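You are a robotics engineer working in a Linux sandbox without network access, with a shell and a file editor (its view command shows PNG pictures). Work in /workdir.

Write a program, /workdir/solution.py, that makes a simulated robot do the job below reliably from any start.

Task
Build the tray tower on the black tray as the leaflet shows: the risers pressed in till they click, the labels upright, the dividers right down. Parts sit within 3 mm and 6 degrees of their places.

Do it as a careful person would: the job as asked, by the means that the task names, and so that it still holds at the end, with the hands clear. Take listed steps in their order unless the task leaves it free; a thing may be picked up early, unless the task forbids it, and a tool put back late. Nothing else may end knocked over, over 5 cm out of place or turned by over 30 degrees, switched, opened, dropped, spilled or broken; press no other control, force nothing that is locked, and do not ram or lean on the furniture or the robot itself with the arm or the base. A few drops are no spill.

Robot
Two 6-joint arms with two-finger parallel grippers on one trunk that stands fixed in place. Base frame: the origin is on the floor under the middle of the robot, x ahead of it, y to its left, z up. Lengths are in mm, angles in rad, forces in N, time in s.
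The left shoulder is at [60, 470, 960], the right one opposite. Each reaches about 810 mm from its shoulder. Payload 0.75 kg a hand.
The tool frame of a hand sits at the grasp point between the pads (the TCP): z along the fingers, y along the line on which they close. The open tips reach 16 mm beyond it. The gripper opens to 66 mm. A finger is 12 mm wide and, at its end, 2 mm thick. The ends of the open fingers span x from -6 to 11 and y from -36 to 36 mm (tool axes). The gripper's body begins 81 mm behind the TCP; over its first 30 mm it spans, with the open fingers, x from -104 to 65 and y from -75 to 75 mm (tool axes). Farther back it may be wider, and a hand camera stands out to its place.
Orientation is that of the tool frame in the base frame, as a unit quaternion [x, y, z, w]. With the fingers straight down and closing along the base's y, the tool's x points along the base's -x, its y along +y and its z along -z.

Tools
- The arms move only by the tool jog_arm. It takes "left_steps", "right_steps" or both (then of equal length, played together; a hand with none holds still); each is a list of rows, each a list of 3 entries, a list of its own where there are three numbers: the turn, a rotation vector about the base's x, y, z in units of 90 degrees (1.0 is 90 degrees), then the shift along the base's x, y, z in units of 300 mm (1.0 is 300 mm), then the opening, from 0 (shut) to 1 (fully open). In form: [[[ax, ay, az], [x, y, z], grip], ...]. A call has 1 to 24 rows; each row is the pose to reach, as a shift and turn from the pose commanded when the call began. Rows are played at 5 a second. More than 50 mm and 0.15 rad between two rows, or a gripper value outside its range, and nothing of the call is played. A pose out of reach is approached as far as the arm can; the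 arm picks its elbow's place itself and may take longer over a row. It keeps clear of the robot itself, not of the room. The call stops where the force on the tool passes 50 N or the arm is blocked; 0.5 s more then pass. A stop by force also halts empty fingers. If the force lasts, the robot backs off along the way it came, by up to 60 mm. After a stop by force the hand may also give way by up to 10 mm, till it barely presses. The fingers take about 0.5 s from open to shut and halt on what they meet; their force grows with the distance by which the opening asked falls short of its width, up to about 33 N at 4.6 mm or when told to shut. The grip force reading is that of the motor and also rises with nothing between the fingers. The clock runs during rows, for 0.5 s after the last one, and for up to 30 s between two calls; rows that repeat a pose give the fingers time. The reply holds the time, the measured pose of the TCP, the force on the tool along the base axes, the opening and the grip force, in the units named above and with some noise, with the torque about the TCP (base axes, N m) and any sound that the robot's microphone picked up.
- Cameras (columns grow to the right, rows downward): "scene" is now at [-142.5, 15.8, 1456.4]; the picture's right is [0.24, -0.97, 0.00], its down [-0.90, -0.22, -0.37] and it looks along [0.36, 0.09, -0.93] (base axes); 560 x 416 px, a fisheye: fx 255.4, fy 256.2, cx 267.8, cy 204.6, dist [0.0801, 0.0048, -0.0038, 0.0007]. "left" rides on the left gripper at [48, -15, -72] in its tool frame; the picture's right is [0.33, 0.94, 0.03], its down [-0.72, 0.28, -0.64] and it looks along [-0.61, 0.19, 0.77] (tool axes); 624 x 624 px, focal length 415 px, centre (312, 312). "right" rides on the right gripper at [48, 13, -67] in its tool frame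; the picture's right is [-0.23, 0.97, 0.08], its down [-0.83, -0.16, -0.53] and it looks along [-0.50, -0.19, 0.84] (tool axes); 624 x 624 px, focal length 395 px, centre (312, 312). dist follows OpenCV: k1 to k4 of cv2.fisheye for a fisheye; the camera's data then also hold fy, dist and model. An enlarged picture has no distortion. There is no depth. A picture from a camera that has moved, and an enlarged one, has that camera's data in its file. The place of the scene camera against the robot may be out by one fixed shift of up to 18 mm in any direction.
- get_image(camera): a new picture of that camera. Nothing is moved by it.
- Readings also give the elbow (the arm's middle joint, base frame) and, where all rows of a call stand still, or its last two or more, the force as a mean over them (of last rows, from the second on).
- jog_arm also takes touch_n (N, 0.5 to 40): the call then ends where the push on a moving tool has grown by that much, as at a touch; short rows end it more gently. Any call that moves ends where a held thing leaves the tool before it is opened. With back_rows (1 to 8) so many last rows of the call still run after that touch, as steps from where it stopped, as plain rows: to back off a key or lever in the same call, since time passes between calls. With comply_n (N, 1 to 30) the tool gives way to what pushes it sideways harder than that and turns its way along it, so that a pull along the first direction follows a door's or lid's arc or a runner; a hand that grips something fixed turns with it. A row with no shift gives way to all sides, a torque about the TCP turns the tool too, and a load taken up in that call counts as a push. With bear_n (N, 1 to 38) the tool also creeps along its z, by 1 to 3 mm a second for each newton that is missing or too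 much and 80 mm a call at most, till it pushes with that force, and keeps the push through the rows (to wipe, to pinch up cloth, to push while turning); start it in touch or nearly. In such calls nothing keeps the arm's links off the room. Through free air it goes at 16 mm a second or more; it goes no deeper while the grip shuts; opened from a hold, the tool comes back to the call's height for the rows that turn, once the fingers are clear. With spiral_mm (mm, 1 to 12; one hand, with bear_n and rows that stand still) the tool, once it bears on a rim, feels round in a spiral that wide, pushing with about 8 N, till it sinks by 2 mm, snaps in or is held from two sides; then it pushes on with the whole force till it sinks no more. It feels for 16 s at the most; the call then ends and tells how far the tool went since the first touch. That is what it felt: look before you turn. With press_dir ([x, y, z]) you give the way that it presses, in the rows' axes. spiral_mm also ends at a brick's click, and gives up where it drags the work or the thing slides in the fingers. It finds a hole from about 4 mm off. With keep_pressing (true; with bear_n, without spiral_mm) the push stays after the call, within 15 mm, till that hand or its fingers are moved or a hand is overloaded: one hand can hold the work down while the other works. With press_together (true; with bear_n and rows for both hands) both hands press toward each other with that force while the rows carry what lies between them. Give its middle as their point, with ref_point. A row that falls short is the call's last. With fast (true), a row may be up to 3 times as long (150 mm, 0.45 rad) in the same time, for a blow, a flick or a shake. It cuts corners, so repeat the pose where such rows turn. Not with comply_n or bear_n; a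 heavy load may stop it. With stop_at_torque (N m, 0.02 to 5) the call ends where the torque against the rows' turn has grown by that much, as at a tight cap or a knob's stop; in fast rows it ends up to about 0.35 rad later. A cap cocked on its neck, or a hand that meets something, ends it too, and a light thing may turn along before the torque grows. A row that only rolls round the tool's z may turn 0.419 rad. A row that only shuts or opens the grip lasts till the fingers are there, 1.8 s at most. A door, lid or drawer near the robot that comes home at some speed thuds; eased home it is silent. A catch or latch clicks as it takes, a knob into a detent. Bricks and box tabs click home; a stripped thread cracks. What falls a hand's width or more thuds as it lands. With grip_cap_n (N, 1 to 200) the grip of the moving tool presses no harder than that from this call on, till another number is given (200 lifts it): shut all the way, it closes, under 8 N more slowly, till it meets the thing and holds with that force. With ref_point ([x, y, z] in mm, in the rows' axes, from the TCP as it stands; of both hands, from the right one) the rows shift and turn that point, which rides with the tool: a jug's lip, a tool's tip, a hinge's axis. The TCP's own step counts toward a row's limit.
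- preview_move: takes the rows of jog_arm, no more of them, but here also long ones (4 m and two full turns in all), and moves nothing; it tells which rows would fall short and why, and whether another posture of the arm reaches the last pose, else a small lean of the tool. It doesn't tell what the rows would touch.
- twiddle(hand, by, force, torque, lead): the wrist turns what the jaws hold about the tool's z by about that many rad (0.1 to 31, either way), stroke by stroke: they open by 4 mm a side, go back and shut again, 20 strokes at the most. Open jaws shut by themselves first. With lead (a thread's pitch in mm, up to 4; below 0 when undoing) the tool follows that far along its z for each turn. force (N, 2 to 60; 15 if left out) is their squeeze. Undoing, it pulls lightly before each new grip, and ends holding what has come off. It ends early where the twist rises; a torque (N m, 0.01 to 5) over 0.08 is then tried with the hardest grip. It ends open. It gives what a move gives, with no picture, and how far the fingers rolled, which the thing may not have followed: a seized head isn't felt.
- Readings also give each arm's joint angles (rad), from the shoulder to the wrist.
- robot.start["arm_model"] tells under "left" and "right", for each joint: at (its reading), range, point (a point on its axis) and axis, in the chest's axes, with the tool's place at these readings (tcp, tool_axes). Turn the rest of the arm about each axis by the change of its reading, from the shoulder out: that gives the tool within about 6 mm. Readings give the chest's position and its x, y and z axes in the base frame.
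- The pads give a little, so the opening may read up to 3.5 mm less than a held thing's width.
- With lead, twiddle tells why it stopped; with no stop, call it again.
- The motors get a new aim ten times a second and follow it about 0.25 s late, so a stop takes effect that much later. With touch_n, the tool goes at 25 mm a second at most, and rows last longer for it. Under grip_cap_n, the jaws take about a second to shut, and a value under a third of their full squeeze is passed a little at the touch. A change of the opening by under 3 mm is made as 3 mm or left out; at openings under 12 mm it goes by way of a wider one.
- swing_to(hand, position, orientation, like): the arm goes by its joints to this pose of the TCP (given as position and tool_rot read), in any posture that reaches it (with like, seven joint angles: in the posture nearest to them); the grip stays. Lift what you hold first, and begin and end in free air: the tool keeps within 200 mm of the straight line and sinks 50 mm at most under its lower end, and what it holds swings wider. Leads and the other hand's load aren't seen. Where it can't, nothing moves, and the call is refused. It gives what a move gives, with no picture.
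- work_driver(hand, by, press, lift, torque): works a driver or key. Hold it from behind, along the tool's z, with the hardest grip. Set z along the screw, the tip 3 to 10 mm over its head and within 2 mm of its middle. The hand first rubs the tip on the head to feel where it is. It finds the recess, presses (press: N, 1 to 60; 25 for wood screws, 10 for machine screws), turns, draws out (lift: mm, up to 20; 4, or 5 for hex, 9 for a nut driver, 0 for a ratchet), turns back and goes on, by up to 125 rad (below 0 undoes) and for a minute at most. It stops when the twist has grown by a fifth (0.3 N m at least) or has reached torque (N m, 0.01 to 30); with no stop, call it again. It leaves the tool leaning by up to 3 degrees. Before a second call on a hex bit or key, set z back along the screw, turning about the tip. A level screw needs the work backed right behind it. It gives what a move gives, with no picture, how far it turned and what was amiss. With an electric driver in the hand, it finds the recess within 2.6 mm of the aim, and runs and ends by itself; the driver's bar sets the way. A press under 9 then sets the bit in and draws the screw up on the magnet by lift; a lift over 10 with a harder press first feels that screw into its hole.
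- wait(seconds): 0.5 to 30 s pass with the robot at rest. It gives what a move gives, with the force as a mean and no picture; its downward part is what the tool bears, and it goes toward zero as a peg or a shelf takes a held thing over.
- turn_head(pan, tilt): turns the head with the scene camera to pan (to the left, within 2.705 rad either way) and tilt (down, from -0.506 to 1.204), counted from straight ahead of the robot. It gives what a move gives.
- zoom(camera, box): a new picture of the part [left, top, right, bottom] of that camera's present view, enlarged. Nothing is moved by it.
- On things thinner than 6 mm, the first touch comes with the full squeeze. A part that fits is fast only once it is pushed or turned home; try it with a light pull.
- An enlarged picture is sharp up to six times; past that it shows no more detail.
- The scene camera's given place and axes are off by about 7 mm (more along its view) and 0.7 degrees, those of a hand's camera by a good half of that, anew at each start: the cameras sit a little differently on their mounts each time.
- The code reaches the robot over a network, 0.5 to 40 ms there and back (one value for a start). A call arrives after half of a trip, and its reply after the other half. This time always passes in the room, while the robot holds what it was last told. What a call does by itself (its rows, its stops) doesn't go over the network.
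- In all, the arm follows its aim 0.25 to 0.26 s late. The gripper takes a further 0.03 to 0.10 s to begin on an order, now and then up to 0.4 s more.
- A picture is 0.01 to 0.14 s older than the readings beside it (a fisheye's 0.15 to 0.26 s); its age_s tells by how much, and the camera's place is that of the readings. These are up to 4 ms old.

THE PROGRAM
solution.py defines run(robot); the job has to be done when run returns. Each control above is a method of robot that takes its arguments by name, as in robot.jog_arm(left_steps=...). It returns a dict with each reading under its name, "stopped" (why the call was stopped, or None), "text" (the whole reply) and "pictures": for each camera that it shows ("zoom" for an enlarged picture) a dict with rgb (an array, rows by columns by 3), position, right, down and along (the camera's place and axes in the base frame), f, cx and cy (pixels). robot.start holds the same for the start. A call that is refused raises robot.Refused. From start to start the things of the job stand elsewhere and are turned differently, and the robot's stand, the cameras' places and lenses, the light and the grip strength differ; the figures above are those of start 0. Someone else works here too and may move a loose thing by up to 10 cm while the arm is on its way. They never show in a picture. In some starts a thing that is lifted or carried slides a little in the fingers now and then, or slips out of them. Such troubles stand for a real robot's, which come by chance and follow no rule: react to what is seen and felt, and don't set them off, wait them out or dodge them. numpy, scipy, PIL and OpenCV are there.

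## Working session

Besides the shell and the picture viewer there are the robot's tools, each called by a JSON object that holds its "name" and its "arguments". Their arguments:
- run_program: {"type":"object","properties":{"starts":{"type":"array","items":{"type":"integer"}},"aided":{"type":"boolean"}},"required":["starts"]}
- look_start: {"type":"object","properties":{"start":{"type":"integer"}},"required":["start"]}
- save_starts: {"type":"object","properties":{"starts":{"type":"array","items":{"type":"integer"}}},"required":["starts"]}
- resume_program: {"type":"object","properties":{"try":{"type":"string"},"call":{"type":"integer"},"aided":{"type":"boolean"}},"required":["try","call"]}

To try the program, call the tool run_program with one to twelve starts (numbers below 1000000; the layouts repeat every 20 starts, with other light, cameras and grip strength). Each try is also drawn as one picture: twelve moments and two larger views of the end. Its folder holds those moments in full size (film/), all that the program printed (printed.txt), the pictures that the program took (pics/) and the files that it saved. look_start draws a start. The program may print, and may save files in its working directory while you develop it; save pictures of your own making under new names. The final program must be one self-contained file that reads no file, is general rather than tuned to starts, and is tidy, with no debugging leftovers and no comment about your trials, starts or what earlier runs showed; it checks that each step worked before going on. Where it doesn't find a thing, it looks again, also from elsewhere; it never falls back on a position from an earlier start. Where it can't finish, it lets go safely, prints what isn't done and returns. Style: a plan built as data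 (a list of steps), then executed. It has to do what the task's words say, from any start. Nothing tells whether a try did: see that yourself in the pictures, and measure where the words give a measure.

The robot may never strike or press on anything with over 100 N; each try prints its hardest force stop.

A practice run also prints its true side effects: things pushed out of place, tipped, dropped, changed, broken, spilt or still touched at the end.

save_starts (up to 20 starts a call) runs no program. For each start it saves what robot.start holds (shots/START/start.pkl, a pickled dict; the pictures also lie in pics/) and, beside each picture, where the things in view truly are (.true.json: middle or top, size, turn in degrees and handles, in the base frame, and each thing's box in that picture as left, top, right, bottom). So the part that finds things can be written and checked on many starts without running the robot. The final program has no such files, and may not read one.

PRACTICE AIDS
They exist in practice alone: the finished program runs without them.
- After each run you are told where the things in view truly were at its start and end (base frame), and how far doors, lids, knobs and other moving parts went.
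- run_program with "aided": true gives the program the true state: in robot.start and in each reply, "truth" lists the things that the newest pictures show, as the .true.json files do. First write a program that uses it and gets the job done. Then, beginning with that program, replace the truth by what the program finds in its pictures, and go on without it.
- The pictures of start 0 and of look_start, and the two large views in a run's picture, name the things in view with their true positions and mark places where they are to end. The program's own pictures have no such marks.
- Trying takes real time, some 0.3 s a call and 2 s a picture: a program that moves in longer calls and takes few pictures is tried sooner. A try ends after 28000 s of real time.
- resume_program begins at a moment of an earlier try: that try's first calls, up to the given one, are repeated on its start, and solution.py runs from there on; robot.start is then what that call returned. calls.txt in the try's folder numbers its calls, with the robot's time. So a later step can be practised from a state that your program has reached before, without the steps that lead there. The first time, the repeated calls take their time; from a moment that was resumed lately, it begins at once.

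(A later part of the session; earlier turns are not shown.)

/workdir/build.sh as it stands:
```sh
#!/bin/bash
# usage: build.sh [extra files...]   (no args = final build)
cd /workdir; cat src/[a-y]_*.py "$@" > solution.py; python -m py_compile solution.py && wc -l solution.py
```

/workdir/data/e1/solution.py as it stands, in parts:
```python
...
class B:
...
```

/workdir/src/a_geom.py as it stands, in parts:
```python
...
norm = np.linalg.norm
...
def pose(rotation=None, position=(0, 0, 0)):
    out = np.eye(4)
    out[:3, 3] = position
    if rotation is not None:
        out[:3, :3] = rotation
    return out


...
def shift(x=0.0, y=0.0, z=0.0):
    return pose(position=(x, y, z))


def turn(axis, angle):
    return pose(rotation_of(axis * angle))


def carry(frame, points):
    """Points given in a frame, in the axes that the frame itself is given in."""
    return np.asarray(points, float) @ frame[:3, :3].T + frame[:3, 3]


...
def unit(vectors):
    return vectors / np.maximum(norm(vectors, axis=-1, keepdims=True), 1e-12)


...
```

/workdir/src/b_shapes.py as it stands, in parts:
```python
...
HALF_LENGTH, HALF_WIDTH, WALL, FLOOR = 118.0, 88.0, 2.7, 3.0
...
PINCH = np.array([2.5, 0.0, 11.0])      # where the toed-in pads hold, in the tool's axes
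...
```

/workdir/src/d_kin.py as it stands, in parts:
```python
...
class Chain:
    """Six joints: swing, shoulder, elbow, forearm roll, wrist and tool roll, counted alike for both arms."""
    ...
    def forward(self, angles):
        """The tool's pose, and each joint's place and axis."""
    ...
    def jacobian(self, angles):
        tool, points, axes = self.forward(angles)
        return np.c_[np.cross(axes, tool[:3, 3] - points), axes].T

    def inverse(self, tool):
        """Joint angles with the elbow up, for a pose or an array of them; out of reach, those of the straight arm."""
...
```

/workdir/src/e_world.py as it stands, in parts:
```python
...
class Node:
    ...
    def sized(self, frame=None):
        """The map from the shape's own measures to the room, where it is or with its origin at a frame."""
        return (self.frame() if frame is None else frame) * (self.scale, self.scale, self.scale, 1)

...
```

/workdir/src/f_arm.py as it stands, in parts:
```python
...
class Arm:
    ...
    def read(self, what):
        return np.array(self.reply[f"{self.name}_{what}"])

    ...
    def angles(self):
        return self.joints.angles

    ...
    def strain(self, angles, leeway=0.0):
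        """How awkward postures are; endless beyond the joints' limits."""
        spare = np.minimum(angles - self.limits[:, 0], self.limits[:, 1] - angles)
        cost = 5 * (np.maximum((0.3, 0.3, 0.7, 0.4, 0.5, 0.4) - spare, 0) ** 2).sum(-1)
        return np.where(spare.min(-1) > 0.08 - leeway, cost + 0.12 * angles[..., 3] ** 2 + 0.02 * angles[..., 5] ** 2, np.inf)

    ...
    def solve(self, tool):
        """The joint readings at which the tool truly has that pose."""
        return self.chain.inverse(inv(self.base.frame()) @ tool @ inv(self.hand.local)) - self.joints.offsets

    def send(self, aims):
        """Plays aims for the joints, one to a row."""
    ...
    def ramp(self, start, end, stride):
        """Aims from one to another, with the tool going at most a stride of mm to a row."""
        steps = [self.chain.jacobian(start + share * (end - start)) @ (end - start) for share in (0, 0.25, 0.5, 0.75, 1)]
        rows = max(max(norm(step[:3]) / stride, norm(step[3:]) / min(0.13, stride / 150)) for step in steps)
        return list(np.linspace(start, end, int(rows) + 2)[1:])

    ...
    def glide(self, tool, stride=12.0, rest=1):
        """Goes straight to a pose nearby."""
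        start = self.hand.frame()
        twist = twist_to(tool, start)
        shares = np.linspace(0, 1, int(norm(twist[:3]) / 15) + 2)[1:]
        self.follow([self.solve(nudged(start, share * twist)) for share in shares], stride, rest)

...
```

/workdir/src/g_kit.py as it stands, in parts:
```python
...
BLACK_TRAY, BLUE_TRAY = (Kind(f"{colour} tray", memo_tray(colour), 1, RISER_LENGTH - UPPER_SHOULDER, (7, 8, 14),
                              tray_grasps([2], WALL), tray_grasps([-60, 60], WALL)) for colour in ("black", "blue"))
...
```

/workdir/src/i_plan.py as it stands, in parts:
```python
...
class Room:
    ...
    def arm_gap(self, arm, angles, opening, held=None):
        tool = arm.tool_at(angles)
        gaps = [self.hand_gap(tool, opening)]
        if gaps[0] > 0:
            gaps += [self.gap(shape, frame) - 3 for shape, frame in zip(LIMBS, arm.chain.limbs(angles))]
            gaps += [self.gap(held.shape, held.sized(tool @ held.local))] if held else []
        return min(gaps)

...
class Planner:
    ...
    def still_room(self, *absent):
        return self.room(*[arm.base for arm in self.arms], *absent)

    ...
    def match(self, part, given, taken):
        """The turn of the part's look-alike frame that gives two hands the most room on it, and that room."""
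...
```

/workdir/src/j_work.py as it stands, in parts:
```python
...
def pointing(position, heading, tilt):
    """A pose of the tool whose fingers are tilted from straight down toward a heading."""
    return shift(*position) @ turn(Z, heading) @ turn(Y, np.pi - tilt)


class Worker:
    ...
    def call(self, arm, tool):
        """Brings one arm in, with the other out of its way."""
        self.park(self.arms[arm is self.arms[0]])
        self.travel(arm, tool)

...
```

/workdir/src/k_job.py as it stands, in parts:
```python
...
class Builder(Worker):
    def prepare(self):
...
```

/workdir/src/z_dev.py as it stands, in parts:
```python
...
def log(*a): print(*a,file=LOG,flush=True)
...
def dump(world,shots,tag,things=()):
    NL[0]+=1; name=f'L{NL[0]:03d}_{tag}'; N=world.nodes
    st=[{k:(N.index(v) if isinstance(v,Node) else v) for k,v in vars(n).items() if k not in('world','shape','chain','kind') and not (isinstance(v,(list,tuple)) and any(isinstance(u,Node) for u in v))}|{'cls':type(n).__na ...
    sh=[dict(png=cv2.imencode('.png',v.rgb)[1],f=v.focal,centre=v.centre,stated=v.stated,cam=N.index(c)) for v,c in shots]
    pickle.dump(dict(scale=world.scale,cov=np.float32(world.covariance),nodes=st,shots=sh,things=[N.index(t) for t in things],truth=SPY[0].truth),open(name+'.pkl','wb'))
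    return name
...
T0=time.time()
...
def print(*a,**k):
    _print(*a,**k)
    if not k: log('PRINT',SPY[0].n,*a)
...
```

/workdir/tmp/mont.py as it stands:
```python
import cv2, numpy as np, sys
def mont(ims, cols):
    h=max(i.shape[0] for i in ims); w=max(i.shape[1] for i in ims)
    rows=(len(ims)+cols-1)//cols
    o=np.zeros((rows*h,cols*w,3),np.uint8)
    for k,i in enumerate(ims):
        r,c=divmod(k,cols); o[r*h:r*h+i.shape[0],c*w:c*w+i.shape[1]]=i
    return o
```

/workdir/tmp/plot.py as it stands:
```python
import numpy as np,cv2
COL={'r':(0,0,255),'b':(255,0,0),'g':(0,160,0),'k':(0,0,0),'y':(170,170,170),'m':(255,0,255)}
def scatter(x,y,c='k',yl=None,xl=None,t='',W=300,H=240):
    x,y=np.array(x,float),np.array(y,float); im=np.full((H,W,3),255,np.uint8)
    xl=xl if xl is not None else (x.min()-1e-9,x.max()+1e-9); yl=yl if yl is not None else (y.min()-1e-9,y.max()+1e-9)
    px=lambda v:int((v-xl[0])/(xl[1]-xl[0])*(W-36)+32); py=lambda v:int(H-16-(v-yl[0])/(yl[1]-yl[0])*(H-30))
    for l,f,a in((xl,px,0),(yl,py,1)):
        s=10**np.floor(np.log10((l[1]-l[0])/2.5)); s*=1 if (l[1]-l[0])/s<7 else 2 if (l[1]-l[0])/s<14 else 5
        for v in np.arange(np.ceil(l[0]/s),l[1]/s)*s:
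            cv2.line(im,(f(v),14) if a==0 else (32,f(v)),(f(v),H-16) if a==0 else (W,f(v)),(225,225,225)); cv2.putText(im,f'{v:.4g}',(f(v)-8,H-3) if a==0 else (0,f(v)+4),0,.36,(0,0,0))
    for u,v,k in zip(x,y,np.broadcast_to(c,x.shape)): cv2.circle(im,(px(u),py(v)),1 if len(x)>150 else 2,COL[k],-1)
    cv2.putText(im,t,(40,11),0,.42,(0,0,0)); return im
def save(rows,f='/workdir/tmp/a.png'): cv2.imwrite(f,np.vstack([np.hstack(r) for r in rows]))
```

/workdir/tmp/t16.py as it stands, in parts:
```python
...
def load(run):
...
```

View /workdir/tmp/a.png

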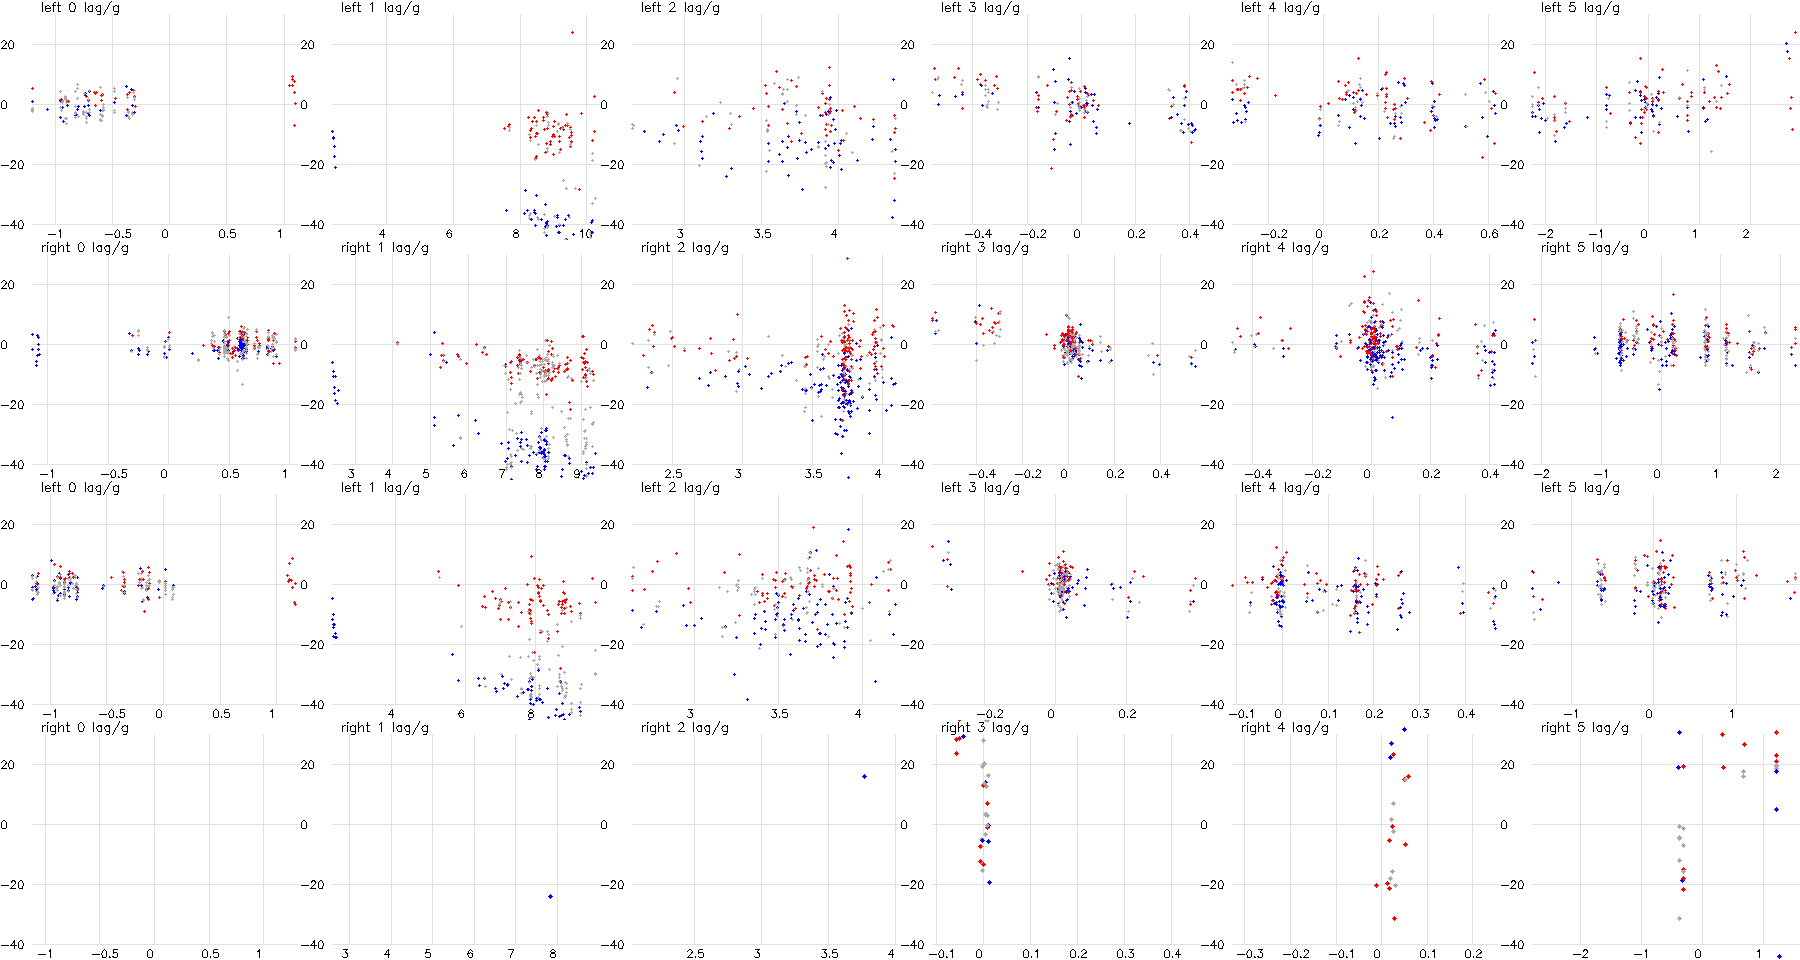

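```bash
cd /workdir/tmp && cat > t18.py <<'E'
from t16 import *
import re
run=sys.argv[1]; h=sys.argv[2]; a,b=int(sys.argv[3]),int(sys.argv[4])
D=load(run); ms,ch=D[h]
R0=ch.forward(ms[0]['a0'])[0][:3,:3]; V=Rotation.from_quat([0,1,0,0]).as_matrix()
L=open(f'/workdir/runs/{run}/log.txt').read(); bears={int(n) for n in re.findall(r'bear (\d+)',L)}
for m in ms:
    if a<=m['n']<=b:
        t=m['T']@pose(R0.T@V); t[2,3]+=6; lag=(ch.inverse(t)-m['q1'])*1e3
        f=lambda v,p=0:' '.join(f'{x:4.{p}f}' for x in v)
        print(m['n'],'b' if m['n'] in bears else ' ',m['rows'],'dc',f((m['a1']-m['a0'])*1e3),'|dq',f((m['q1']-m['q0'])*1e3),'|lag',f(lag),'|qr-q',f((m['qr']-m['q1'])*1e3),'|F',f(m['F']))
E
python t18.py 014_start4 right 1185 1235
```

```text
1185   23 dc  807  413 -1280  -17  881 -742 |dq  794  412 -1299    0  885 -751 |lag    1   -6  -13   -2    1    2 |qr-q   -0   -2    2    0    1   -1 |F  -12   -7   -6
1188   2 dc  -15  -90  134   30 -108   -5 |dq  -18  -68  129   32 -104   -6 |lag    4  -28   -8   -4   -3    3 |qr-q    0   -0   -0   -1    1   -0 |F   14    9    3
1191   3 dc   14   25    2   -7   -7   -1 |dq   14   -0   13   -8  -17   -5 |lag    4   -4  -17   -3    7    7 |qr-q   -0    0    1   -0    1   -0 |F   -7   -7   -4
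1192   2 dc  -12    1  -23    9   17   10 |dq   -7    0  -19   -0   19   12 |lag   -2   -2  -23    6    5    6 |qr-q   -0   -0   -1    0    1   -0 |F  -10   -8   -4
1193   2 dc    0    1   20    5  -14  -14 |dq   -2    1    2   10   -9   -7 |lag    1   -3   -4    0   -0   -1 |qr-q    1    1   -2   -1    2   -4 |F    2    1    5
1194 b 2 dc    5  -21   10   -8   -4    2 |dq   -0    0    6   -2   -1   -6 |lag    7  -24   -2   -5   -3    6 |qr-q    1    1   -1   -1    3    1 |F    9    6    2
1195 b 1 dc    1    1   14   -0  -12    0 |dq    1    1   16   -0  -12    2 |lag    6  -24   -3   -5   -3    5 |qr-q    0   -0    0   -1   -1   -1 |F   11    7    2
1196 b 1 dc    0    0   15   -0  -15   -0 |dq   -0    1   13    0  -14   -0 |lag    7  -25    0   -5   -5    5 |qr-q    0   -1    2   -1   -1   -1 |F   11    7    4
1197   2 dc   -7  -16   16   -2   -6   -7 |dq   -1   -5   12   -2   -7   -3 |lag    1  -36    4   -5   -4    1 |qr-q   -0    2   -3    1    4   -0 |F   12    9    2
1198 b 2 dc   18   36  -42  -31   43   20 |dq   15    4  -23  -33   34   12 |lag    4   -5  -14   -4    5    7 |qr-q    1    1   -2    1    3   -0 |F   -8   -6   -5
1199 b 1 dc   -0   11  -17    0   12   -0 |dq   -1    2   -4    2    4   -1 |lag    4    4  -27   -6   14    8 |qr-q    2    1   -1   -1    1    1 |F  -10   -8   -5
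1200 b 1 dc   -0   10  -11    0    5   -0 |dq    1   16  -21   -4   17    2 |lag    3   -3  -16   -1    2    6 |qr-q    1   -2    1   -1    1   -1 |F  -11   -8   -4
1201   1 dc    0  -22   16   -2   -4   -4 |dq    1   -1    2   -0   -1    1 |lag    3  -23   -4   -3    0    2 |qr-q    0    2   -3    1    4   -2 |F    6    4    2
1204   2 dc    0   14  -36   -0   31   -0 |dq    1    2  -28   -0   32   -0 |lag    3  -10  -13   -3   -0    2 |qr-q   -0    0    1   -1    0   -1 |F   -9   -7   -4
1205   2 dc  -16  -47   42   37  -48  -13 |dq  -16  -25   32   32  -43  -10 |lag    2  -30   -5    3   -5   -0 |qr-q    1   -3    2   -0   -2   -1 |F   10    6    1
1208   3 dc    7   33  -23    3   16    7 |dq    2    2   -6    6    4    2 |lag    7   -1  -20    0    6    5 |qr-q   -0   -0    1    1    3   -2 |F  -11   -8   -5
1209   2 dc   -0    6   -5   -7    6   -1 |dq   -0    7   -8   -0    6   -3 |lag    8   -2  -17   -6    5    7 |qr-q    0   -0    1   -3    2    1 |F   -6   -4   -1
1210 b 1 dc   -3  -23   24   -1  -15   -1 |dq    1    1   10   -2   -7    2 |lag    4  -25   -3   -5   -3    4 |qr-q    0   -1    3   -1   -1   -1 |F   11    9    4
1211 b 2 dc   -1    0   22   -0  -20   -1 |dq   -0   -1   25   -0  -22   -0 |lag    4  -24   -5   -5   -2    4 |qr-q    1   -0    1   -3    0   -1 |F   11    6    2
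1212   2 dc   -6  -15   19   -0  -10   -6 |dq   -2   -4   13   -2   -7   -3 |lag   -0  -35    1   -3   -5    1 |qr-q   -1    1   -1   -1    2   -0 |F   14   11    3
1213 b 2 dc   16   36  -42  -32   40   17 |dq   14    8  -31  -27   33    5 |lag    2   -8   -9   -8    2   13 |qr-q   -0   -1    1   -1    2   -0 |F  -10   -6   -4
1214 b 1 dc   -1    8  -11   -0   10   -1 |dq    0    0   -0   -0    0   -0 |lag    1   -0  -20   -8   11   11 |qr-q   -0   -1   -0   -1    1   -0 |F   -8   -5   -3
1215 b 1 dc   -1    7   -5    0    3   -1 |dq    0    8  -13   -0   11    0 |lag   -1   -2  -11   -8    3   10 |qr-q   -1   -0    1   -1    2   -0 |F  -10   -7   -3
1216   1 dc    4  -22    8    3   -5   -7 |dq    0    1    1   -2   -2   -2 |lag    3  -23   -6   -2    1    5 |qr-q   -1   -1    2    1    1   -1 |F    5    3    0
1219   2 dc    0   17  -38   -0   30   -0 |dq   -0   -0  -32   -0   32   -1 |lag    3   -6  -13   -2   -1    6 |qr-q    2   -1    2   -3   -0    0 |F  -10   -7   -5
1220   2 dc  -10  -34   35   16  -39    9 |dq   -7   -6   21   15  -36    9 |lag    1  -34    1   -2   -4    6 |qr-q    0   -0   -1    1    3    1 |F   14   10    4
1223   2 dc   -1   -1  -13    6   11  -10 |dq   -1   -2   -2    4    9   -8 |lag   -0  -32  -11    1   -1    4 |qr-q    1   -1    1   -0   -1   -1 |F    2    2   -3
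1224   3 dc   -1   26   13    2  -10   10 |dq   -0    0    6    2   -8    4 |lag   -0   -8   -0    0   -4   10 |qr-q    1   -1   -0   -0    0   -1 |F   -2   -3   -0
1225 b 2 dc    2  -21   10   -2   -9   -4 |dq    0   -1    9   -0   -6    2 |lag    2  -28   -1   -2   -5    4 |qr-q   -1   -0   -0   -0   -0   -0 |F    4    3    0
1226 b 1 dc   -0    2   14   -0  -13   -1 |dq    0    0   12   -0  -13    0 |lag    1  -26    1   -2   -6    3 |qr-q   -1   -0   -0   -0    0   -1 |F   10    7    3
1227 b 1 dc   -1    1    6   -0   -5   -1 |dq   -0   -1   12   -0  -11    1 |lag    0  -24   -5   -2   -1    1 |qr-q   -1    1   -1   -0    2   -2 |F   11    7    3
1228   2 dc   -5  -17   17   -0   -8   -5 |dq   -3  -10   17    2   -9  -11 |lag   -1  -31   -5   -4    1    6 |qr-q    0   -2    1   -1    1   -1 |F   14   10    2
1229 b 2 dc   17   44  -59  -32   55   20 |dq   12    6  -33  -27   40   20 |lag    4    7  -31  -10   15    6 |qr-q   -0    1   -1   -2    1   -1 |F  -10   -7   -4
1230 b 1 dc   -0   12  -20   -0   13   -0 |dq    1   19  -28   -4   24   -0 |lag    4    1  -22   -6    5    6 |qr-q    1   -2    3   -1   -2   -1 |F  -12   -8   -5
1231 b 1 dc    1    8   -8   -0    4    1 |dq    0    4   -1    0   -3    0 |lag    4    5  -29   -6   12    6 |qr-q    1   -1    0   -1    1   -1 |F  -11   -6   -4
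1232   1 dc   -3  -24   18    3   -8    2 |dq    0   -0   -2   -0    2    5 |lag    2  -18  -10   -3    2    4 |qr-q    1   -1   -1   -1    3   -2 |F    4    3    1
1235   2 dc    0   16  -42   -0   35    1 |dq   -1    3  -40   -0   36   -2 |lag    2   -5  -14   -3    2    7 |qr-q   -0   -1    2   -1    0    0 |F  -11   -8   -5
```

```bash
cd /workdir/tmp && cat > t19.py <<'E'
from t16 import *
import re
def presses(run):
    D=load(run); byn={m['n']:(m,D[h][1]) for h in D for m in D[h][0]}; out=[]; cur=None; mode=None; what=None
    for l in open(f'/workdir/runs/{run}/log.txt'):
        if l[0]=='=': what=l.split(' do ')[1].strip()
        if l[0]=='>':
            w=l.split()[4]; cur=None
            if w in('put','press_home'): mode=w
            if w=='push_in' and what.startswith('riser'): cur=dict(mode=mode,what=what,rows=[],run=run); out.append(cur)
        g=re.match(r'\s+bear (\d+) (\d+)N off \[(.*?)\]',l)
        if g and cur is not None and int(g[1]) in byn: cur['rows'].append((byn[int(g[1])],int(g[2]),np.array(g[3].split(),float),'CLICK' in l))
        if 'misfit' in l and cur is not None and 'after' not in cur: cur['after']=' '.join(l.split())
    return out
if __name__=='__main__':
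  for run in sys.argv[1:]:
    for p in presses(run):
        if p['mode']!='press_home' and not p['rows'][-1][3]: continue
        (m,ch),F,off,c=p['rows'][-1-(p['rows'][-1][3] and len(p['rows'])>1)]; T=ch.forward(m['q1'])[0]; rad=unit((T[:3,3]-ch.shoulder)*(1,1,0)); B=np.c_[rad,np.cross(Z,rad),Z]
        print(run[:3],run[9:],m['n'],p['mode'][:3],m['h'][0],'r',round(norm((T[:3,3]-ch.shoulder)[:2])),'z',(T[:3,2]@B).round(2),'F',F,round(m['F'][2]),'off',(off@B).round(1),'CLICK'*p['rows'][-1][3],p.get('after','')[-17:])
E
python t19.py 013_start15 013_start10 014_start4 014_start7 014_start10 014_start13
```

```text
014 4 193 pre r r 528 z [-0.   -0.03 -1.  ] F 16 17 off [-2.3  0.   1.3] CLICK rise 0.2 lean 0.4
014 4 288 pre r r 655 z [ 0.52 -0.06 -0.85] F 38 38 off [-5.3 -0.5  0.4]  ise -1.1 lean 0.6
014 4 313 pre r r 657 z [ 0.52 -0.06 -0.85] F 38 37 off [-4.2 -0.2  0. ]  rise 2.4 lean 1.1
014 4 359 pre r r 656 z [ 0.52 -0.06 -0.85] F 38 36 off [-4.  -0.3 -0.4]  rise 2.3 lean 1.4
014 4 418 put r r 393 z [-0.06 -0.83 -0.55] F 7 16 off [-0.   0.1  1.8] CLICK rise 0.2 lean 0.6
014 4 488 pre r r 558 z [ 0.1   0.03 -0.99] F 15 23 off [-2.4 -1.9  0.7] CLICK rise 0.8 lean 2.0
014 4 797 pre r r 524 z [ 0.13  0.03 -0.99] F 16 21 off [-0.4 -1.6 -3.4]  rise 0.2 lean 1.7
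014 4 840 put l r 761 z [ 0.87  0.05 -0.49] F 13 14 off [-2.6  0.3  2.7] CLICK rise 2.2 lean 1.3
014 4 886 put l r 765 z [ 0.86  0.11 -0.49] F 13 14 off [-1.3 -0.5  1.5] CLICK ise -0.0 lean 0.7
014 4 952 pre r r 558 z [ 0.23  0.03 -0.97] F 21 22 off [-3.3 -0.8 -0.2] CLICK rise 0.5 lean 1.4
014 7 215 pre r r 573 z [ 0.12 -0.18 -0.98] F 12 14 off [-1.5  0.  -3.8]  rise 1.3 lean 1.3
014 7 236 pre r r 572 z [ 0.13 -0.18 -0.98] F 12 16 off [-2.2 -0.7  3. ] CLICK rise 0.1 lean 1.1
014 7 324 pre r r 682 z [ 0.53  0.02 -0.85] F 38 37 off [-6.  -0.8  0. ]  
014 10 180 pre l r 675 z [ 0.57 -0.04 -0.82] F 31 32 off [-6.1 -0.8 -0.4]  
014 13 303 pre l r 645 z [ 0.49 -0.03 -0.87] F 20 24 off [-2.9 -1.  -0.9]  
```

```bash
cd /workdir/tmp && grep -m3 "bear" ../runs/013_start15/log.txt; cat > t20.py <<'E'
from t19 import *
f=lambda v,p=0:' '.join(f'{x:4.{p}f}' for x in v)
for run,ns in (('014_start4',(313,359,952)),('014_start7',(324,)),('014_start10',(180,))):
    for p in presses(run):
        if not any(r[0][0]['n'] in ns for r in p['rows']): continue
        print(run); l0=None
        for (m,ch),F,off,c in p['rows']:
            T=ch.forward(m['q1'])[0]; rad=unit((T[:3,3]-ch.shoulder)*(1,1,0)); B=np.c_[rad,np.cross(Z,rad),Z]
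            if l0 is None: l0=m['q1']
            lag=(m['a1']-m['q1']); ff=ch.jacobian(m['q1']).T@np.r_[-Z,np.cross(T[:3,:3]@PINCH,-Z)]*F/Arm.STIFFNESS
            print(f'{F:3d}','off',f(off@B,1),'|dq',f((m['q1']-l0)*1e3),'|lag',f(lag*1e3),'|ff',f(ff[1:5]*1e3),'|F',f(m['F']@B),'C'*c)
E
python t20.py
```

```text
    bear 61 0N off [ 0.4 -1.2 17.7] F [-0.9  1.1  3. ] 
    bear 62 1N off [ 0.4 -0.9 15.5] F [ 1.2 -1.9  3. ] 
    bear 63 1N off [-0.6 -0.4 10.9] F [-0.4  1.6  1.6] 
014_start4
  0 off -0.2  0.1  2.7 |dq    0    0    0    0    0    0 |lag    0   26  -17    0   23    7 |ff    0    0    0    0 |F  -11   -1    3 
  2 off -0.5  0.1  2.7 |dq    1    3   -8   -2   13    1 |lag   -1   27   -6    3   22    5 |ff    5    4    0    6 |F   -8   -1    4 
  5 off -0.7  0.2  2.5 |dq    1    5  -15    0   24   -0 |lag   -1   32    4    2   20    6 |ff   13    9    1   16 |F   -7   -0   10 
  8 off -0.9  0.1  2.4 |dq    1    5  -15   -3   25    3 |lag   -2   42    6    6   31    2 |ff   20   14    1   26 |F   -3    0   15 
 12 off -1.6 -0.1  1.9 |dq    2    6  -18   -6   32    5 |lag   -2   52   11   10   37   -0 |ff   30   21    2   38 |F   -2    0   16 
 16 off -2.9 -0.1  0.8 |dq   -0    7  -19    5   41   -4 |lag   -0   67   12   -0   43    8 |ff   40   28    3   50 |F   -1   -1   19 
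 16 off -3.0 -0.1  0.7 |dq    0    9  -23    3   46   -2 |lag   -1   75    5    2   39    6 |ff   40   28    3   50 |F   -6   -0   21 
 21 off -2.9 -0.1  0.4 |dq   -0   16  -40    7   67   -7 |lag   -0   86   14   -0   42   10 |ff   52   37    3   64 |F   -8   -0   26 
 26 off -3.4  0.0  0.3 |dq    1   17  -44    1   75    1 |lag   -2  105   13    7   56    1 |ff   65   46    5   79 |F   -1   -1   29 
 31 off -3.8  0.0  0.1 |dq    2   24  -62    2  100   -2 |lag   -2  122   24    7   57    3 |ff   77   54    6   92 |F  -10   -1   34 
 38 off -4.2 -0.2  0.0 |dq    1   28  -73    4  116    1 |lag   -2  145   27    7   71   -1 |ff   95   66    7  111 |F  -10   -1   38 
 38 off -4.2 -0.2  0.0 |dq    1   32  -82    9  127   -3 |lag   -1  154   15    4   71    1 |ff   95   66    7  110 |F  -18   -1   37 
014_start4
  0 off -1.0  0.3  1.0 |dq    0    0    0    0    0    0 |lag   -0   23   -7   -1    4    2 |ff    0    0    0    0 |F  -12   -1    3 
  2 off -1.0  0.2  1.0 |dq   -1    4   -9    6   11   -5 |lag    0   26   -0   -5    8    6 |ff    5    4    0    6 |F   -7   -1    6 
  5 off -1.0  0.1  1.0 |dq   -1    6  -16    6   20   -5 |lag   -0   33    7   -5   10    5 |ff   13    9    1   16 |F   -7   -0    8 
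  8 off -2.0 -0.2  0.5 |dq   -1    7  -19    6   30   -7 |lag    0   42   11   -4   12    7 |ff   20   14    1   25 |F   -2   -1   12 
 12 off -2.0 -0.3  0.4 |dq   -1    8  -22    4   34   -6 |lag   -0   55   12   -1   23    6 |ff   30   21    2   37 |F    3   -0   16 
 16 off -2.5 -0.3  0.1 |dq   -1   11  -31    6   49   -3 |lag    0   67   18   -2   26    2 |ff   40   28    3   49 |F   -5   -0   18 
 21 off -3.2 -0.0  0.4 |dq    1   12  -36   -2   59    6 |lag   -2   85   19    7   35   -7 |ff   52   37    4   64 |F   -0    0   24 
 26 off -3.5 -0.1  0.2 |dq   -0   17  -48    8   76   -7 |lag    0  101   24   -2   42    5 |ff   65   46    4   78 |F   -5    0   27 
 31 off -3.8 -0.2  0.0 |dq    1   22  -62    0   96    3 |lag   -2  120   31    8   48   -7 |ff   77   54    6   91 |F   -3   -2   32 
 38 off -4.0 -0.4 -0.3 |dq    0   28  -74    5  111   -3 |lag   -1  142   35    5   63   -2 |ff   95   66    7  110 |F    7    0   37 
 38 off -4.0 -0.3 -0.4 |dq    0   35  -90    8  131   -1 |lag   -0  147   32    3   53   -4 |ff   95   66    7  109 |F  -14   -1   36 
014_start4
  0 off  2.3  0.6  3.4 |dq    0    0    0    0    0    0 |lag   -1    5   23   -0  -11    3 |ff    0    0   -0    0 |F    8    0   11 
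  2 off  1.9  0.5  3.3 |dq   -0   -7   13    0  -13   -2 |lag   -2   11   18   -1    6    4 |ff    4    3   -0    3 |F    6   -0    8 
  5 off -0.8  0.4  3.2 |dq   -1  -17   30    1  -17   -2 |lag   -2   22   14   -2   11    3 |ff   11    8   -0    7 |F   11   -0   13 
  8 off -1.5  0.2  2.8 |dq   -1  -15   28    0  -13   -1 |lag   -2   29   17   -1   12    3 |ff   17   12   -1   11 |F   -0    0   14 
 12 off -2.4 -0.7  2.7 |dq   -3  -16   28   -0   -8   -1 |lag   -1   41   18   -1   13    2 |ff   25   18   -1   16 |F   -3    0   14 
 16 off -2.5 -0.7  1.9 |dq   -3  -13   25    1   -4   -1 |lag    1   52   17   -3   18    3 |ff   34   24   -1   20 |F   -2   -1   17 
 21 off -3.3 -0.8 -0.2 |dq   -4   -8   23    2    2   -2 |lag    2   64   18   -5   19    5 |ff   44   32   -2   26 |F   -4    0   22 
 20 off -2.8 -0.9 -2.7 |dq   -3   -3   22    1   -0   -1 |lag    3   69   17   -4   12    5 |ff   42   30   -1   24 |F   -4   -1   24 C
014_start7
  0 off -0.2 -1.1  2.9 |dq    0    0    0    0    0    0 |lag    1   24  -12    3   14   -3 |ff    0    0   -0    0 |F  -13   -1    4 
  2 off -0.8 -0.9  2.7 |dq    0    3   -9    1   14   -1 |lag    2   26   -2    1   12    0 |ff    5    4   -0    7 |F   -7   -0    5 
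  5 off -0.9 -0.7  2.5 |dq    2    5  -13   -8   20   11 |lag    1   34    3    9   18  -10 |ff   13    9   -0   17 |F   -4    0    9 
  8 off -1.5 -0.8  2.2 |dq    2    8  -20   -7   31    6 |lag    2   43   10    7   19   -5 |ff   21   15   -0   26 |F    7   -1   14 
 12 off -2.4 -0.6  1.2 |dq    3    9  -21   -9   37   11 |lag    2   56    9    9   28   -8 |ff   31   22   -1   39 |F   -6   -0   15 
 12 off -2.1 -0.7  1.0 |dq    2   12  -28   -9   42   10 |lag    3   63    3    7   25   -7 |ff   31   22   -1   39 |F   -9    0   18 
 16 off -1.9 -0.8  1.3 |dq    2   15  -35   -9   50    7 |lag    4   76    3    7   39   -2 |ff   42   29   -1   52 |F    2   -0   21 
 21 off -2.7 -1.0  0.9 |dq    3   22  -54  -13   74   16 |lag    4   87   17   10   36  -10 |ff   55   38   -1   67 |F   -9   -1   23 
 26 off -2.8 -0.9  0.5 |dq    2   27  -63  -11   86   15 |lag    6  105   19    7   49   -7 |ff   68   47   -2   82 |F   -7   -1   27 
 31 off -3.7 -1.1  0.1 |dq    1   29  -70   -6   98   10 |lag    8  127   18    2   63   -1 |ff   80   56   -2   96 |F  -10   -1   32 
 38 off -5.5 -1.0 -0.1 |dq    1   34  -85   -6  125   12 |lag    9  153   20    1   68   -2 |ff   98   68   -3  115 |F   -6   -1   38 
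 38 off -6.0 -0.8  0.0 |dq    3   42 -104  -14  148   23 |lag    8  168   -1    8   66  -12 |ff   98   68   -2  113 |F  -33   -1   37 
014_start10
  0 off  0.6 -1.4  2.4 |dq    0    0    0    0    0    0 |lag    3   19   -2   -4    8    3 |ff    0    0    0    0 |F    2   -1    4 
  2 off  0.2 -0.9  2.3 |dq    2   -1    2   -8   -0   10 |lag    2   23    1    3   19   -5 |ff    5    4    0    7 |F    3   -1    6 
  5 off -0.4 -0.8  1.9 |dq    2   -1    1   -7    6   10 |lag    3   29    9    1   21   -4 |ff   13    9    1   17 |F   12    0   10 
  8 off -1.7 -0.8  1.2 |dq    3   -0   -1  -11   15   12 |lag    3   39   13    5   23   -5 |ff   21   15    1   27 |F   -1    0   10 
 12 off -1.6 -0.8  1.0 |dq    4    2   -4  -12   19   13 |lag    4   52   15    6   33   -5 |ff   31   22    1   40 |F   14   -0   18 
 16 off -2.5 -0.8  0.8 |dq    4    4  -11  -13   33   17 |lag    4   65   20    8   36   -8 |ff   41   29    2   53 |F    8    0   16 
 21 off -3.3 -0.8  0.4 |dq    5    3  -10  -17   36   22 |lag    4   84   14   12   53  -12 |ff   54   38    3   69 |F    1   -0   22 
 26 off -4.2 -0.9  0.1 |dq    6    9  -25  -19   58   25 |lag    4  102   19   16   55  -16 |ff   67   47    3   84 |F   -0   -1   26 
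 31 off -6.1 -0.8 -0.4 |dq    6   11  -33  -14   80   19 |lag    5  127   15   12   62  -10 |ff   79   56    4   98 |F   -4   -2   32 
```

```bash
cd /workdir && cat > exp/e6.py <<'E'

def _run(robot):
    b=Builder(robot); b.prepare(); K=np.array([43.,170,300,78,70,10])*1000; REC=[]
    for arm in b.arms[::-1]:
        for tray in [t for t in b.bench.things if t.kind in (BLACK_TRAY,BLUE_TRAY)]:
            spot=carry(tray.sized(),(0,0,FLOOR)); bearing=np.arctan2(*(spot-arm.chain.shoulder)[1::-1]); B=turn(Z,bearing)[:3,:3]
            for heading,tilt in ((0,0),(0,.5),(0,.8),(1.57,.5),(0,-.4)):
                tool=pointing(spot,bearing+heading,tilt)@shift(-3,0,-16)
                if not np.isfinite(arm.strain(arm.solve(tool))+arm.strain(arm.solve(shift(z=45)@tool))) or b.planner.still_room().arm_gap(arm,arm.solve(shift(z=12)@tool),0)<3: continue
                try:
                    arm.opening=0.01; b.call(arm,shift(z=45)@tool); arm.glide(shift(z=8)@tool); arm.glide(shift(z=-2)@tool,4)
                    q0=arm.angles.copy(); a0=arm.aim.copy(); J=arm.chain.jacobian(q0+arm.joints.offsets); rows=[]
                    for F in [(0,0,0),(0,0,5),(0,0,10),(0,0,15),(0,0,20),(4,0,20),(-4,0,20),(0,0,20),(0,3,20),(0,-3,20),(0,0,24),(0,0,28),(5,0,28),(-5,0,28),(0,0,28),(0,0,20),(0,0,10),(0,0,5)]:
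                        f=B@(np.array(F)*(1,1,-1)); aim=a0+J.T@np.r_[f,np.cross(tool[:3,:3]@(3,0,16),f)]/K
                        arm.send(arm.ramp(arm.aim,aim,8)+[aim]*3)
                        rows.append(dict(F=F,aim=aim,q=arm.angles.copy(),Fr=arm.read('force'),M=arm.read('moment')))
                    REC.append(dict(h=arm.name,heading=heading,tilt=tilt,B=B,off=arm.joints.offsets.copy(),rows=rows))
                    arm.send(arm.ramp(arm.aim,arm.angles,10))
                except Trouble as t: log(t)
                arm.glide(shift(z=45)@tool)
    pickle.dump(REC,open('rec.pkl','wb'))
E
./build.sh src/z_dev.py exp/e6.py
```

```text
2005 solution.py
```

{"name": "run_program", "arguments": {"starts": [4,10], "aided": true}}

```text
start 4: the program ran to its end; ended at 196 s after 104 calls; force stops 3, the hardest at 52 N; side effects: none; picture: runs/015_start4/film.png
truly, at the start (base frame, mm): memo tray middle [480.0, -164.0, 771.0], turned -87.0 degrees; memo tray middle [515.0, 71.0, 771.0], turned -93.0 degrees; pen tray middle [385.0, -390.0, 767.0], turned -97.0 degrees; label plate middle [468.0, 272.0, 771.0], turned 103.0 degrees; label plate middle [429.0, 264.0, 771.0], turned 103.0 degrees; long divider middle [428.0, -558.0, 771.0], turned -21.0 degrees; short divider middle [420.0, -580.0, 771.0], turned -21.0 degrees; short divider middle [412.0, -603.0, 771.0], turned -21.0 degrees; short divider middle [403.0, -625.0, 771.0], turned -21.0 degrees; tray riser middle [553.0, 282.0, 796.0], turned 57.0 degrees; oblong stamp middle [513.0, 575.0, 782.0], turned -113.0 degrees; round stamp middle [573.0, 598.0, 782.0], turned -136.0 degrees; round stamp middle [514.0, 514.0, 782.0], turned -88.0 degrees; oblong stamp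 middle [618.0, 665.0, 782.0], turned -174.0 degrees; round stamp middle [615.0, 554.0, 782.0], turned -45.0 degrees; oblong stamp middle [566.0, 492.0, 782.0], turned -98.0 degrees
truly, at the end (base frame, mm): memo tray middle [480.0, -164.0, 771.0], turned -87.0 degrees; memo tray middle [515.0, 70.0, 771.0], turned -93.0 degrees; pen tray middle [385.0, -390.0, 767.0], turned -97.0 degrees; label plate middle [468.0, 272.0, 771.0], turned 103.0 degrees; label plate middle [429.0, 264.0, 771.0], turned 103.0 degrees; long divider middle [428.0, -558.0, 771.0], turned -21.0 degrees; short divider middle [420.0, -580.0, 771.0], turned -21.0 degrees; short divider middle [412.0, -603.0, 771.0], turned -21.0 degrees; short divider middle [403.0, -625.0, 771.0], turned -21.0 degrees; tray riser middle [574.0, 314.0, 796.0], turned 168.0 degrees; tray riser middle [607.0, 292.0, 796.0], turned -165.0 degrees; tray riser middle [641.0, 271.0, 796.0], turned -2.0 degrees; tray riser middle [675.0, 249.0, 796.0], turned 41.0 degrees; tray riser middle [553.0, 282.0, 796.0], turned 57.0 degrees; tray riser middle [587.0, 260.0, 796.0], turned 119.0 degrees; tray riser middle [621.0, 239.0, 796.0], turned -88.0 degrees
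calls 104 real 173

start 10: the program ran to its end; ended at 269 s after 151 calls; force stops 3, the hardest at 53 N; side effects: none; picture: runs/015_start10/film.png
truly, at the start (base frame, mm): memo tray middle [457.0, 81.0, 768.0], turned -77.0 degrees; memo tray middle [461.0, -159.0, 768.0], turned 94.0 degrees; pen tray middle [421.0, 310.0, 764.0], turned 98.0 degrees; label plate middle [313.0, 499.0, 768.0], turned 79.0 degrees; label plate middle [353.0, 492.0, 768.0], turned 79.0 degrees; long divider middle [575.0, -283.0, 768.0], turned 14.0 degrees; short divider middle [581.0, -307.0, 768.0], turned 14.0 degrees; short divider middle [587.0, -330.0, 768.0], turned 14.0 degrees; short divider middle [593.0, -353.0, 768.0], turned 14.0 degrees; tray riser middle [422.0, 544.0, 794.0], turned 76.0 degrees; tray riser middle [460.0, 532.0, 794.0], turned -137.0 degrees; tray riser middle [499.0, 519.0, 794.0], turned 59.0 degrees; tray riser middle [537.0, 507.0, 794.0], turned 72.0 degrees; tray riser middle [410.0, 508.0, 794.0], turned 98.0 degrees; tray riser middle [448.0, 495.0, 794.0], turned 173.0 degrees; tray riser middle [487.0, 483.0, 794.0], turned 44.0 degrees
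truly, at the end (base frame, mm): memo tray middle [457.0, 81.0, 768.0], turned -77.0 degrees; memo tray middle [465.0, -156.0, 768.0], turned 94.0 degrees; pen tray middle [421.0, 310.0, 764.0], turned 98.0 degrees; label plate middle [313.0, 499.0, 768.0], turned 79.0 degrees; label plate middle [353.0, 492.0, 768.0], turned 79.0 degrees; long divider middle [575.0, -283.0, 768.0], turned 14.0 degrees; short divider middle [581.0, -307.0, 768.0], turned 14.0 degrees; short divider middle [587.0, -330.0, 768.0], turned 14.0 degrees; short divider middle [593.0, -353.0, 768.0], turned 14.0 degrees; tray riser middle [422.0, 544.0, 794.0], turned 76.0 degrees; tray riser middle [460.0, 532.0, 794.0], turned -137.0 degrees; tray riser middle [499.0, 519.0, 794.0], turned 59.0 degrees; tray riser middle [537.0, 507.0, 794.0], turned 72.0 degrees; tray riser middle [410.0, 508.0, 794.0], turned 98.0 degrees; tray riser middle [448.0, 495.0, 794.0], turned 173.0 degrees; tray riser middle [487.0, 483.0, 794.0], turned 44.0 degrees
calls 151 real 212
```

```bash
cd /workdir/tmp && grep -h "stopped" ../runs/015_start*/log.txt | cut -c1-260 | head -4; cat > t21.py <<'E'
from dev import *
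f=lambda v,p=0:' '.join(f'{x:4.{p}f}' for x in v)
REC=[]
for s in(4,10):
    st=pickle.load(open(f'/workdir/shots/{s}/start.pkl','rb'))
    for r in pickle.load(open(f'/workdir/runs/015_start{s}/rec.pkl','rb')): r['ch']=Chain(st['arm_model'][r['h']],np.array(st['chest position'])); REC.append(r)
if __name__=='__main__':
  for i,r in enumerate(REC):
    ch,B=r['ch'],r['B']; T0=ch.forward(r['rows'][0]['q']+r['off'])[0]; print(i,r['h'],r['heading'],r['tilt'],((T0[:3,3]-ch.shoulder)@B).round())
    if str(i) in sys.argv[1:]:
      for m in r['rows']:
        T=ch.forward(m['q']+r['off'])[0]
        print(f(m['F']),'|tip',f((carry(T,(3,0,16))-carry(T0,(3,0,16)))@B,1),'|dq',f((m['q']-r['rows'][0]['q'])[:5]*1e3),'|lag',f((m['aim']-m['q'])[:5]*1e3),'|F',f(m['Fr']@B))
E
python t21.py 0 1
```

```text
   ! 88 159.8 jog_arm stopped in row 4 (right hand): the force on the tool passed its limit at 50 N (the readings are from after the stop); the commanded pose is now the measured one ['stopped in row 4 (right hand): the force on the tool passed its limit at 50
the right arm was stopped: stopped in row 4 (right hand): the force on the tool passed its limit at 50 N (the readings are from after the stop); the commanded pose is now the measured one
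   ! 109 200.7 jog_arm stopped in row 4 (left hand): the force on the tool passed its limit at 53 N (the readings are from after the stop); the commanded pose is now the measured one ['stopped in row 4 (left hand): the force on the tool passed its limit at 53 
the left arm was stopped: stopped in row 4 (left hand): the force on the tool passed its limit at 53 N (the readings are from after the stop); the commanded pose is now the measured one
0 right 0 0 [ 511.   -3. -191.]
   0    0    0 |tip  0.0  0.0  0.0 |dq    0    0    0    0    0 |lag    3   12    6   -2   -3 |F   -6   -0    6
   0    0    5 |tip  0.1 -0.2 -0.1 |dq    0   -2    4   -2   -6 |lag    3   29    6   -0    3 |F   -5   -1   17
   0    0   10 |tip  0.2 -0.2 -0.0 |dq   -0   -1    2   -1   -3 |lag    3   43   13   -1   -1 |F   -8   -1   23
   0    0   15 |tip  0.2 -0.4 -0.1 |dq   -0   -2    4   -2   -6 |lag    3   59   15   -0    2 |F    4   -0   31
   0    0   20 |tip  0.2 -0.4 -0.1 |dq   -0   -2    4   -2   -6 |lag    3   74   19   -0    2 |F   -4   -0   37
   4    0   20 |tip  0.4 -0.3 -0.2 |dq   -0   -1    3   -2   -6 |lag    3   68   15   -0  -10 |F   -3   -0   38
  -4    0   20 |tip  0.2 -0.2 -0.1 |dq   -1   -1    3    1   -4 |lag    4   78   25   -3   13 |F    4   -0   38
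   0    0   20 |tip  0.2 -0.3 -0.1 |dq   -1   -1    2    1   -4 |lag    4   73   21   -3    0 |F   -5   -1   35
   0    3   20 |tip  0.4 -0.4 -0.2 |dq    2   -2    4   -7   -7 |lag   37   73   19   12    3 |F   -7   -5   38
   0   -3   20 |tip  0.2 -0.3 -0.0 |dq   -1   -3    5    0   -7 |lag  -32   74   18   -9    3 |F  -11    4   36
   0    0   24 |tip  0.3 -0.4 -0.1 |dq   -1   -2    5    0   -7 |lag    4   86   21   -2    3 |F   -5   -1   41
   0    0   28 |tip  0.3 -0.4 -0.1 |dq   -0   -2    4   -2   -6 |lag    3   97   26    0    2 |F  -12   -0   45
   5    0   28 |tip  0.5 -0.5 -0.1 |dq    0   -2    5   -3   -9 |lag    3   92   18    1  -11 |F  -11   -1   47
  -5    0   28 |tip  0.2 -0.4 -0.0 |dq   -0   -2    4   -2   -6 |lag    3  104   32    0   17 |F    0    0   45
   0    0   28 |tip  0.3 -0.3 -0.0 |dq    0   -2    4   -2   -6 |lag    3   98   26    0    2 |F   -6   -0   44
   0    0   20 |tip  0.3 -0.3 -0.1 |dq    0   -2    4   -2   -6 |lag    3   73   19    0    2 |F   -3   -1   39
   0    0   10 |tip  0.3 -0.2 -0.1 |dq    0   -2    4   -2   -6 |lag    3   44   11   -0    3 |F   -1    0   23
   0    0    5 |tip  0.3 -0.1 -0.0 |dq    0   -2    4   -2   -6 |lag    3   29    7   -0    3 |F    1    0   16
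1 left 1.57 0.5 [ 553.  -11. -188.]
   0    0    0 |tip  0.0  0.0  0.0 |dq    0    0    0    0    0 |lag    3   11   -5   -2   -4 |F  -12    2    7
   0    0    5 |tip  1.7  0.4 -0.1 |dq   -1    0    1    7   -8 |lag    4   27   -2  -15    2 |F   -8   -1   15
   0    0   10 |tip  1.7  0.4 -0.3 |dq   -1    3   -3    7   -4 |lag    4   41    7  -20   -4 |F  -12    2   21
   0    0   15 |tip  1.8  0.4 -0.5 |dq   -1    1    1    7   -8 |lag    4   58    7  -27   -3 |F  -12    1   27
   0    0   20 |tip  1.8  0.3 -0.6 |dq   -1    2   -0    7   -8 |lag    4   73   13  -33   -6 |F  -10    0   33
   4    0   20 |tip  2.0  0.4 -0.6 |dq   -0    2   -1    7   -8 |lag    4   68    9  -28  -17 |F  -19    2   34
  -4    0   20 |tip  1.7  0.2 -0.6 |dq   -1    4   -4    7   -4 |lag    3   76   20  -36    2 |F  -12    2   32
   0    0   20 |tip  2.0  0.3 -0.6 |dq   -1    3   -2    7   -7 |lag    4   72   15  -32   -7 |F   -4   -0   32
   0    3   20 |tip  1.5  0.5 -0.9 |dq   -1    3   -1    9   -6 |lag   43   73   14  -28   -5 |F   -5   -6   35
   0   -3   20 |tip  2.1  0.0 -0.8 |dq   -2    6   -7    8   -3 |lag  -34   69   18  -40  -14 |F  -17    7   35
   0    0   24 |tip  1.9  0.3 -1.0 |dq   -2    5   -5    9   -5 |lag    4   83   20  -39  -11 |F   -8   -1   38
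   0    0   28 |tip  2.1  0.3 -1.2 |dq   -1    4   -2    9   -8 |lag    4   97   22  -44  -10 |F   -6   -1   46
   5    0   28 |tip  2.2  0.4 -1.1 |dq   -1    3    0   10  -11 |lag    5   92   14  -40  -21 |F  -15   -0   45
  -5    0   28 |tip  2.1  0.2 -1.2 |dq   -2    5   -2   11   -8 |lag    4  102   26  -50    4 |F    7   -3   46
   0    0   28 |tip  2.2  0.4 -1.2 |dq   -3    5   -2   13   -8 |lag    5   96   21  -48   -9 |F    5   -5   47
   0    0   20 |tip  2.0  0.4 -0.9 |dq   -3    3    1   16   -9 |lag    6   72   11  -41   -5 |F   -4   -0   38
   0    0   10 |tip  1.9  0.4 -0.5 |dq   -1    5   -7    9   -1 |lag    4   38   11  -22   -7 |F    2   -3   21
   0    0    5 |tip  1.8  0.5 -0.3 |dq   -1    5   -6    9   -2 |lag    4   23    5  -17   -5 |F    2   -2   16
```

```bash
cd /workdir/tmp; python t21.py 2 3 4 5 | awk 'NF<12 || (NR%19!=4 && NR%19!=6 && NR%19!=8&& NR%19!=11&& NR%19!=14&& NR%19!=18&& NR%19!=0&& NR%19!=2)' | head -60; cat > t22.py <<'E'
from t21 import *
from scipy.optimize import least_squares
for hyp in(0,1):
  for sel in (REC,):
    def res(K):
        out=[]
        for r in sel:
            e=[]
            for m in r['rows']:
                J=r['ch'].jacobian(m['q']); J[:3]/=1000; tau=K*(m['aim']-m['q'])
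                w=-np.linalg.solve(J.T,tau)[:3] if hyp==0 else -np.linalg.pinv(J[:3].T)@tau
                e.append((w-m['Fr'])@r['B'])
            out.append((e-np.mean(e,0))*(.2,1,1))
        return np.concatenate(out).ravel()
    o=least_squares(res,[43,200,300,78,70,10]); print(hyp,o.x.round(),res(o.x).reshape(-1,3).std(0)/(.2,1,1))
r=REC[1]
for m in r['rows'][::3]: print(m['F'],m['Fr']@r['B'],m['M']@r['B'])
E
python t22.py
```

```text
0 right 0 0 [ 511.   -3. -191.]
1 left 1.57 0.5 [ 553.  -11. -188.]
0 [ 104.  211.  277. -354.   70.  -63.] [8.42 1.52 1.71]
1 [ 89. 230. 374. -11. 128.  10.] [5.44 1.23 1.73]
(0, 0, 0) [-12.14   1.83   7.  ] [0.01 0.2  0.14]
(0, 0, 15) [-12.29   0.99  26.6 ] [-0.   -0.06 -0.06]
(-4, 0, 20) [-11.5    2.18  31.6 ] [ 0.03 -0.18 -0.17]
(0, -3, 20) [-17.32   6.56  34.8 ] [-0.   -0.06 -0.1 ]
(5, 0, 28) [-14.78  -0.47  45.3 ] [0.17 0.5  0.14]
(0, 0, 20) [-3.61 -0.31 37.6 ] [-0.1   0.31  0.18]
```

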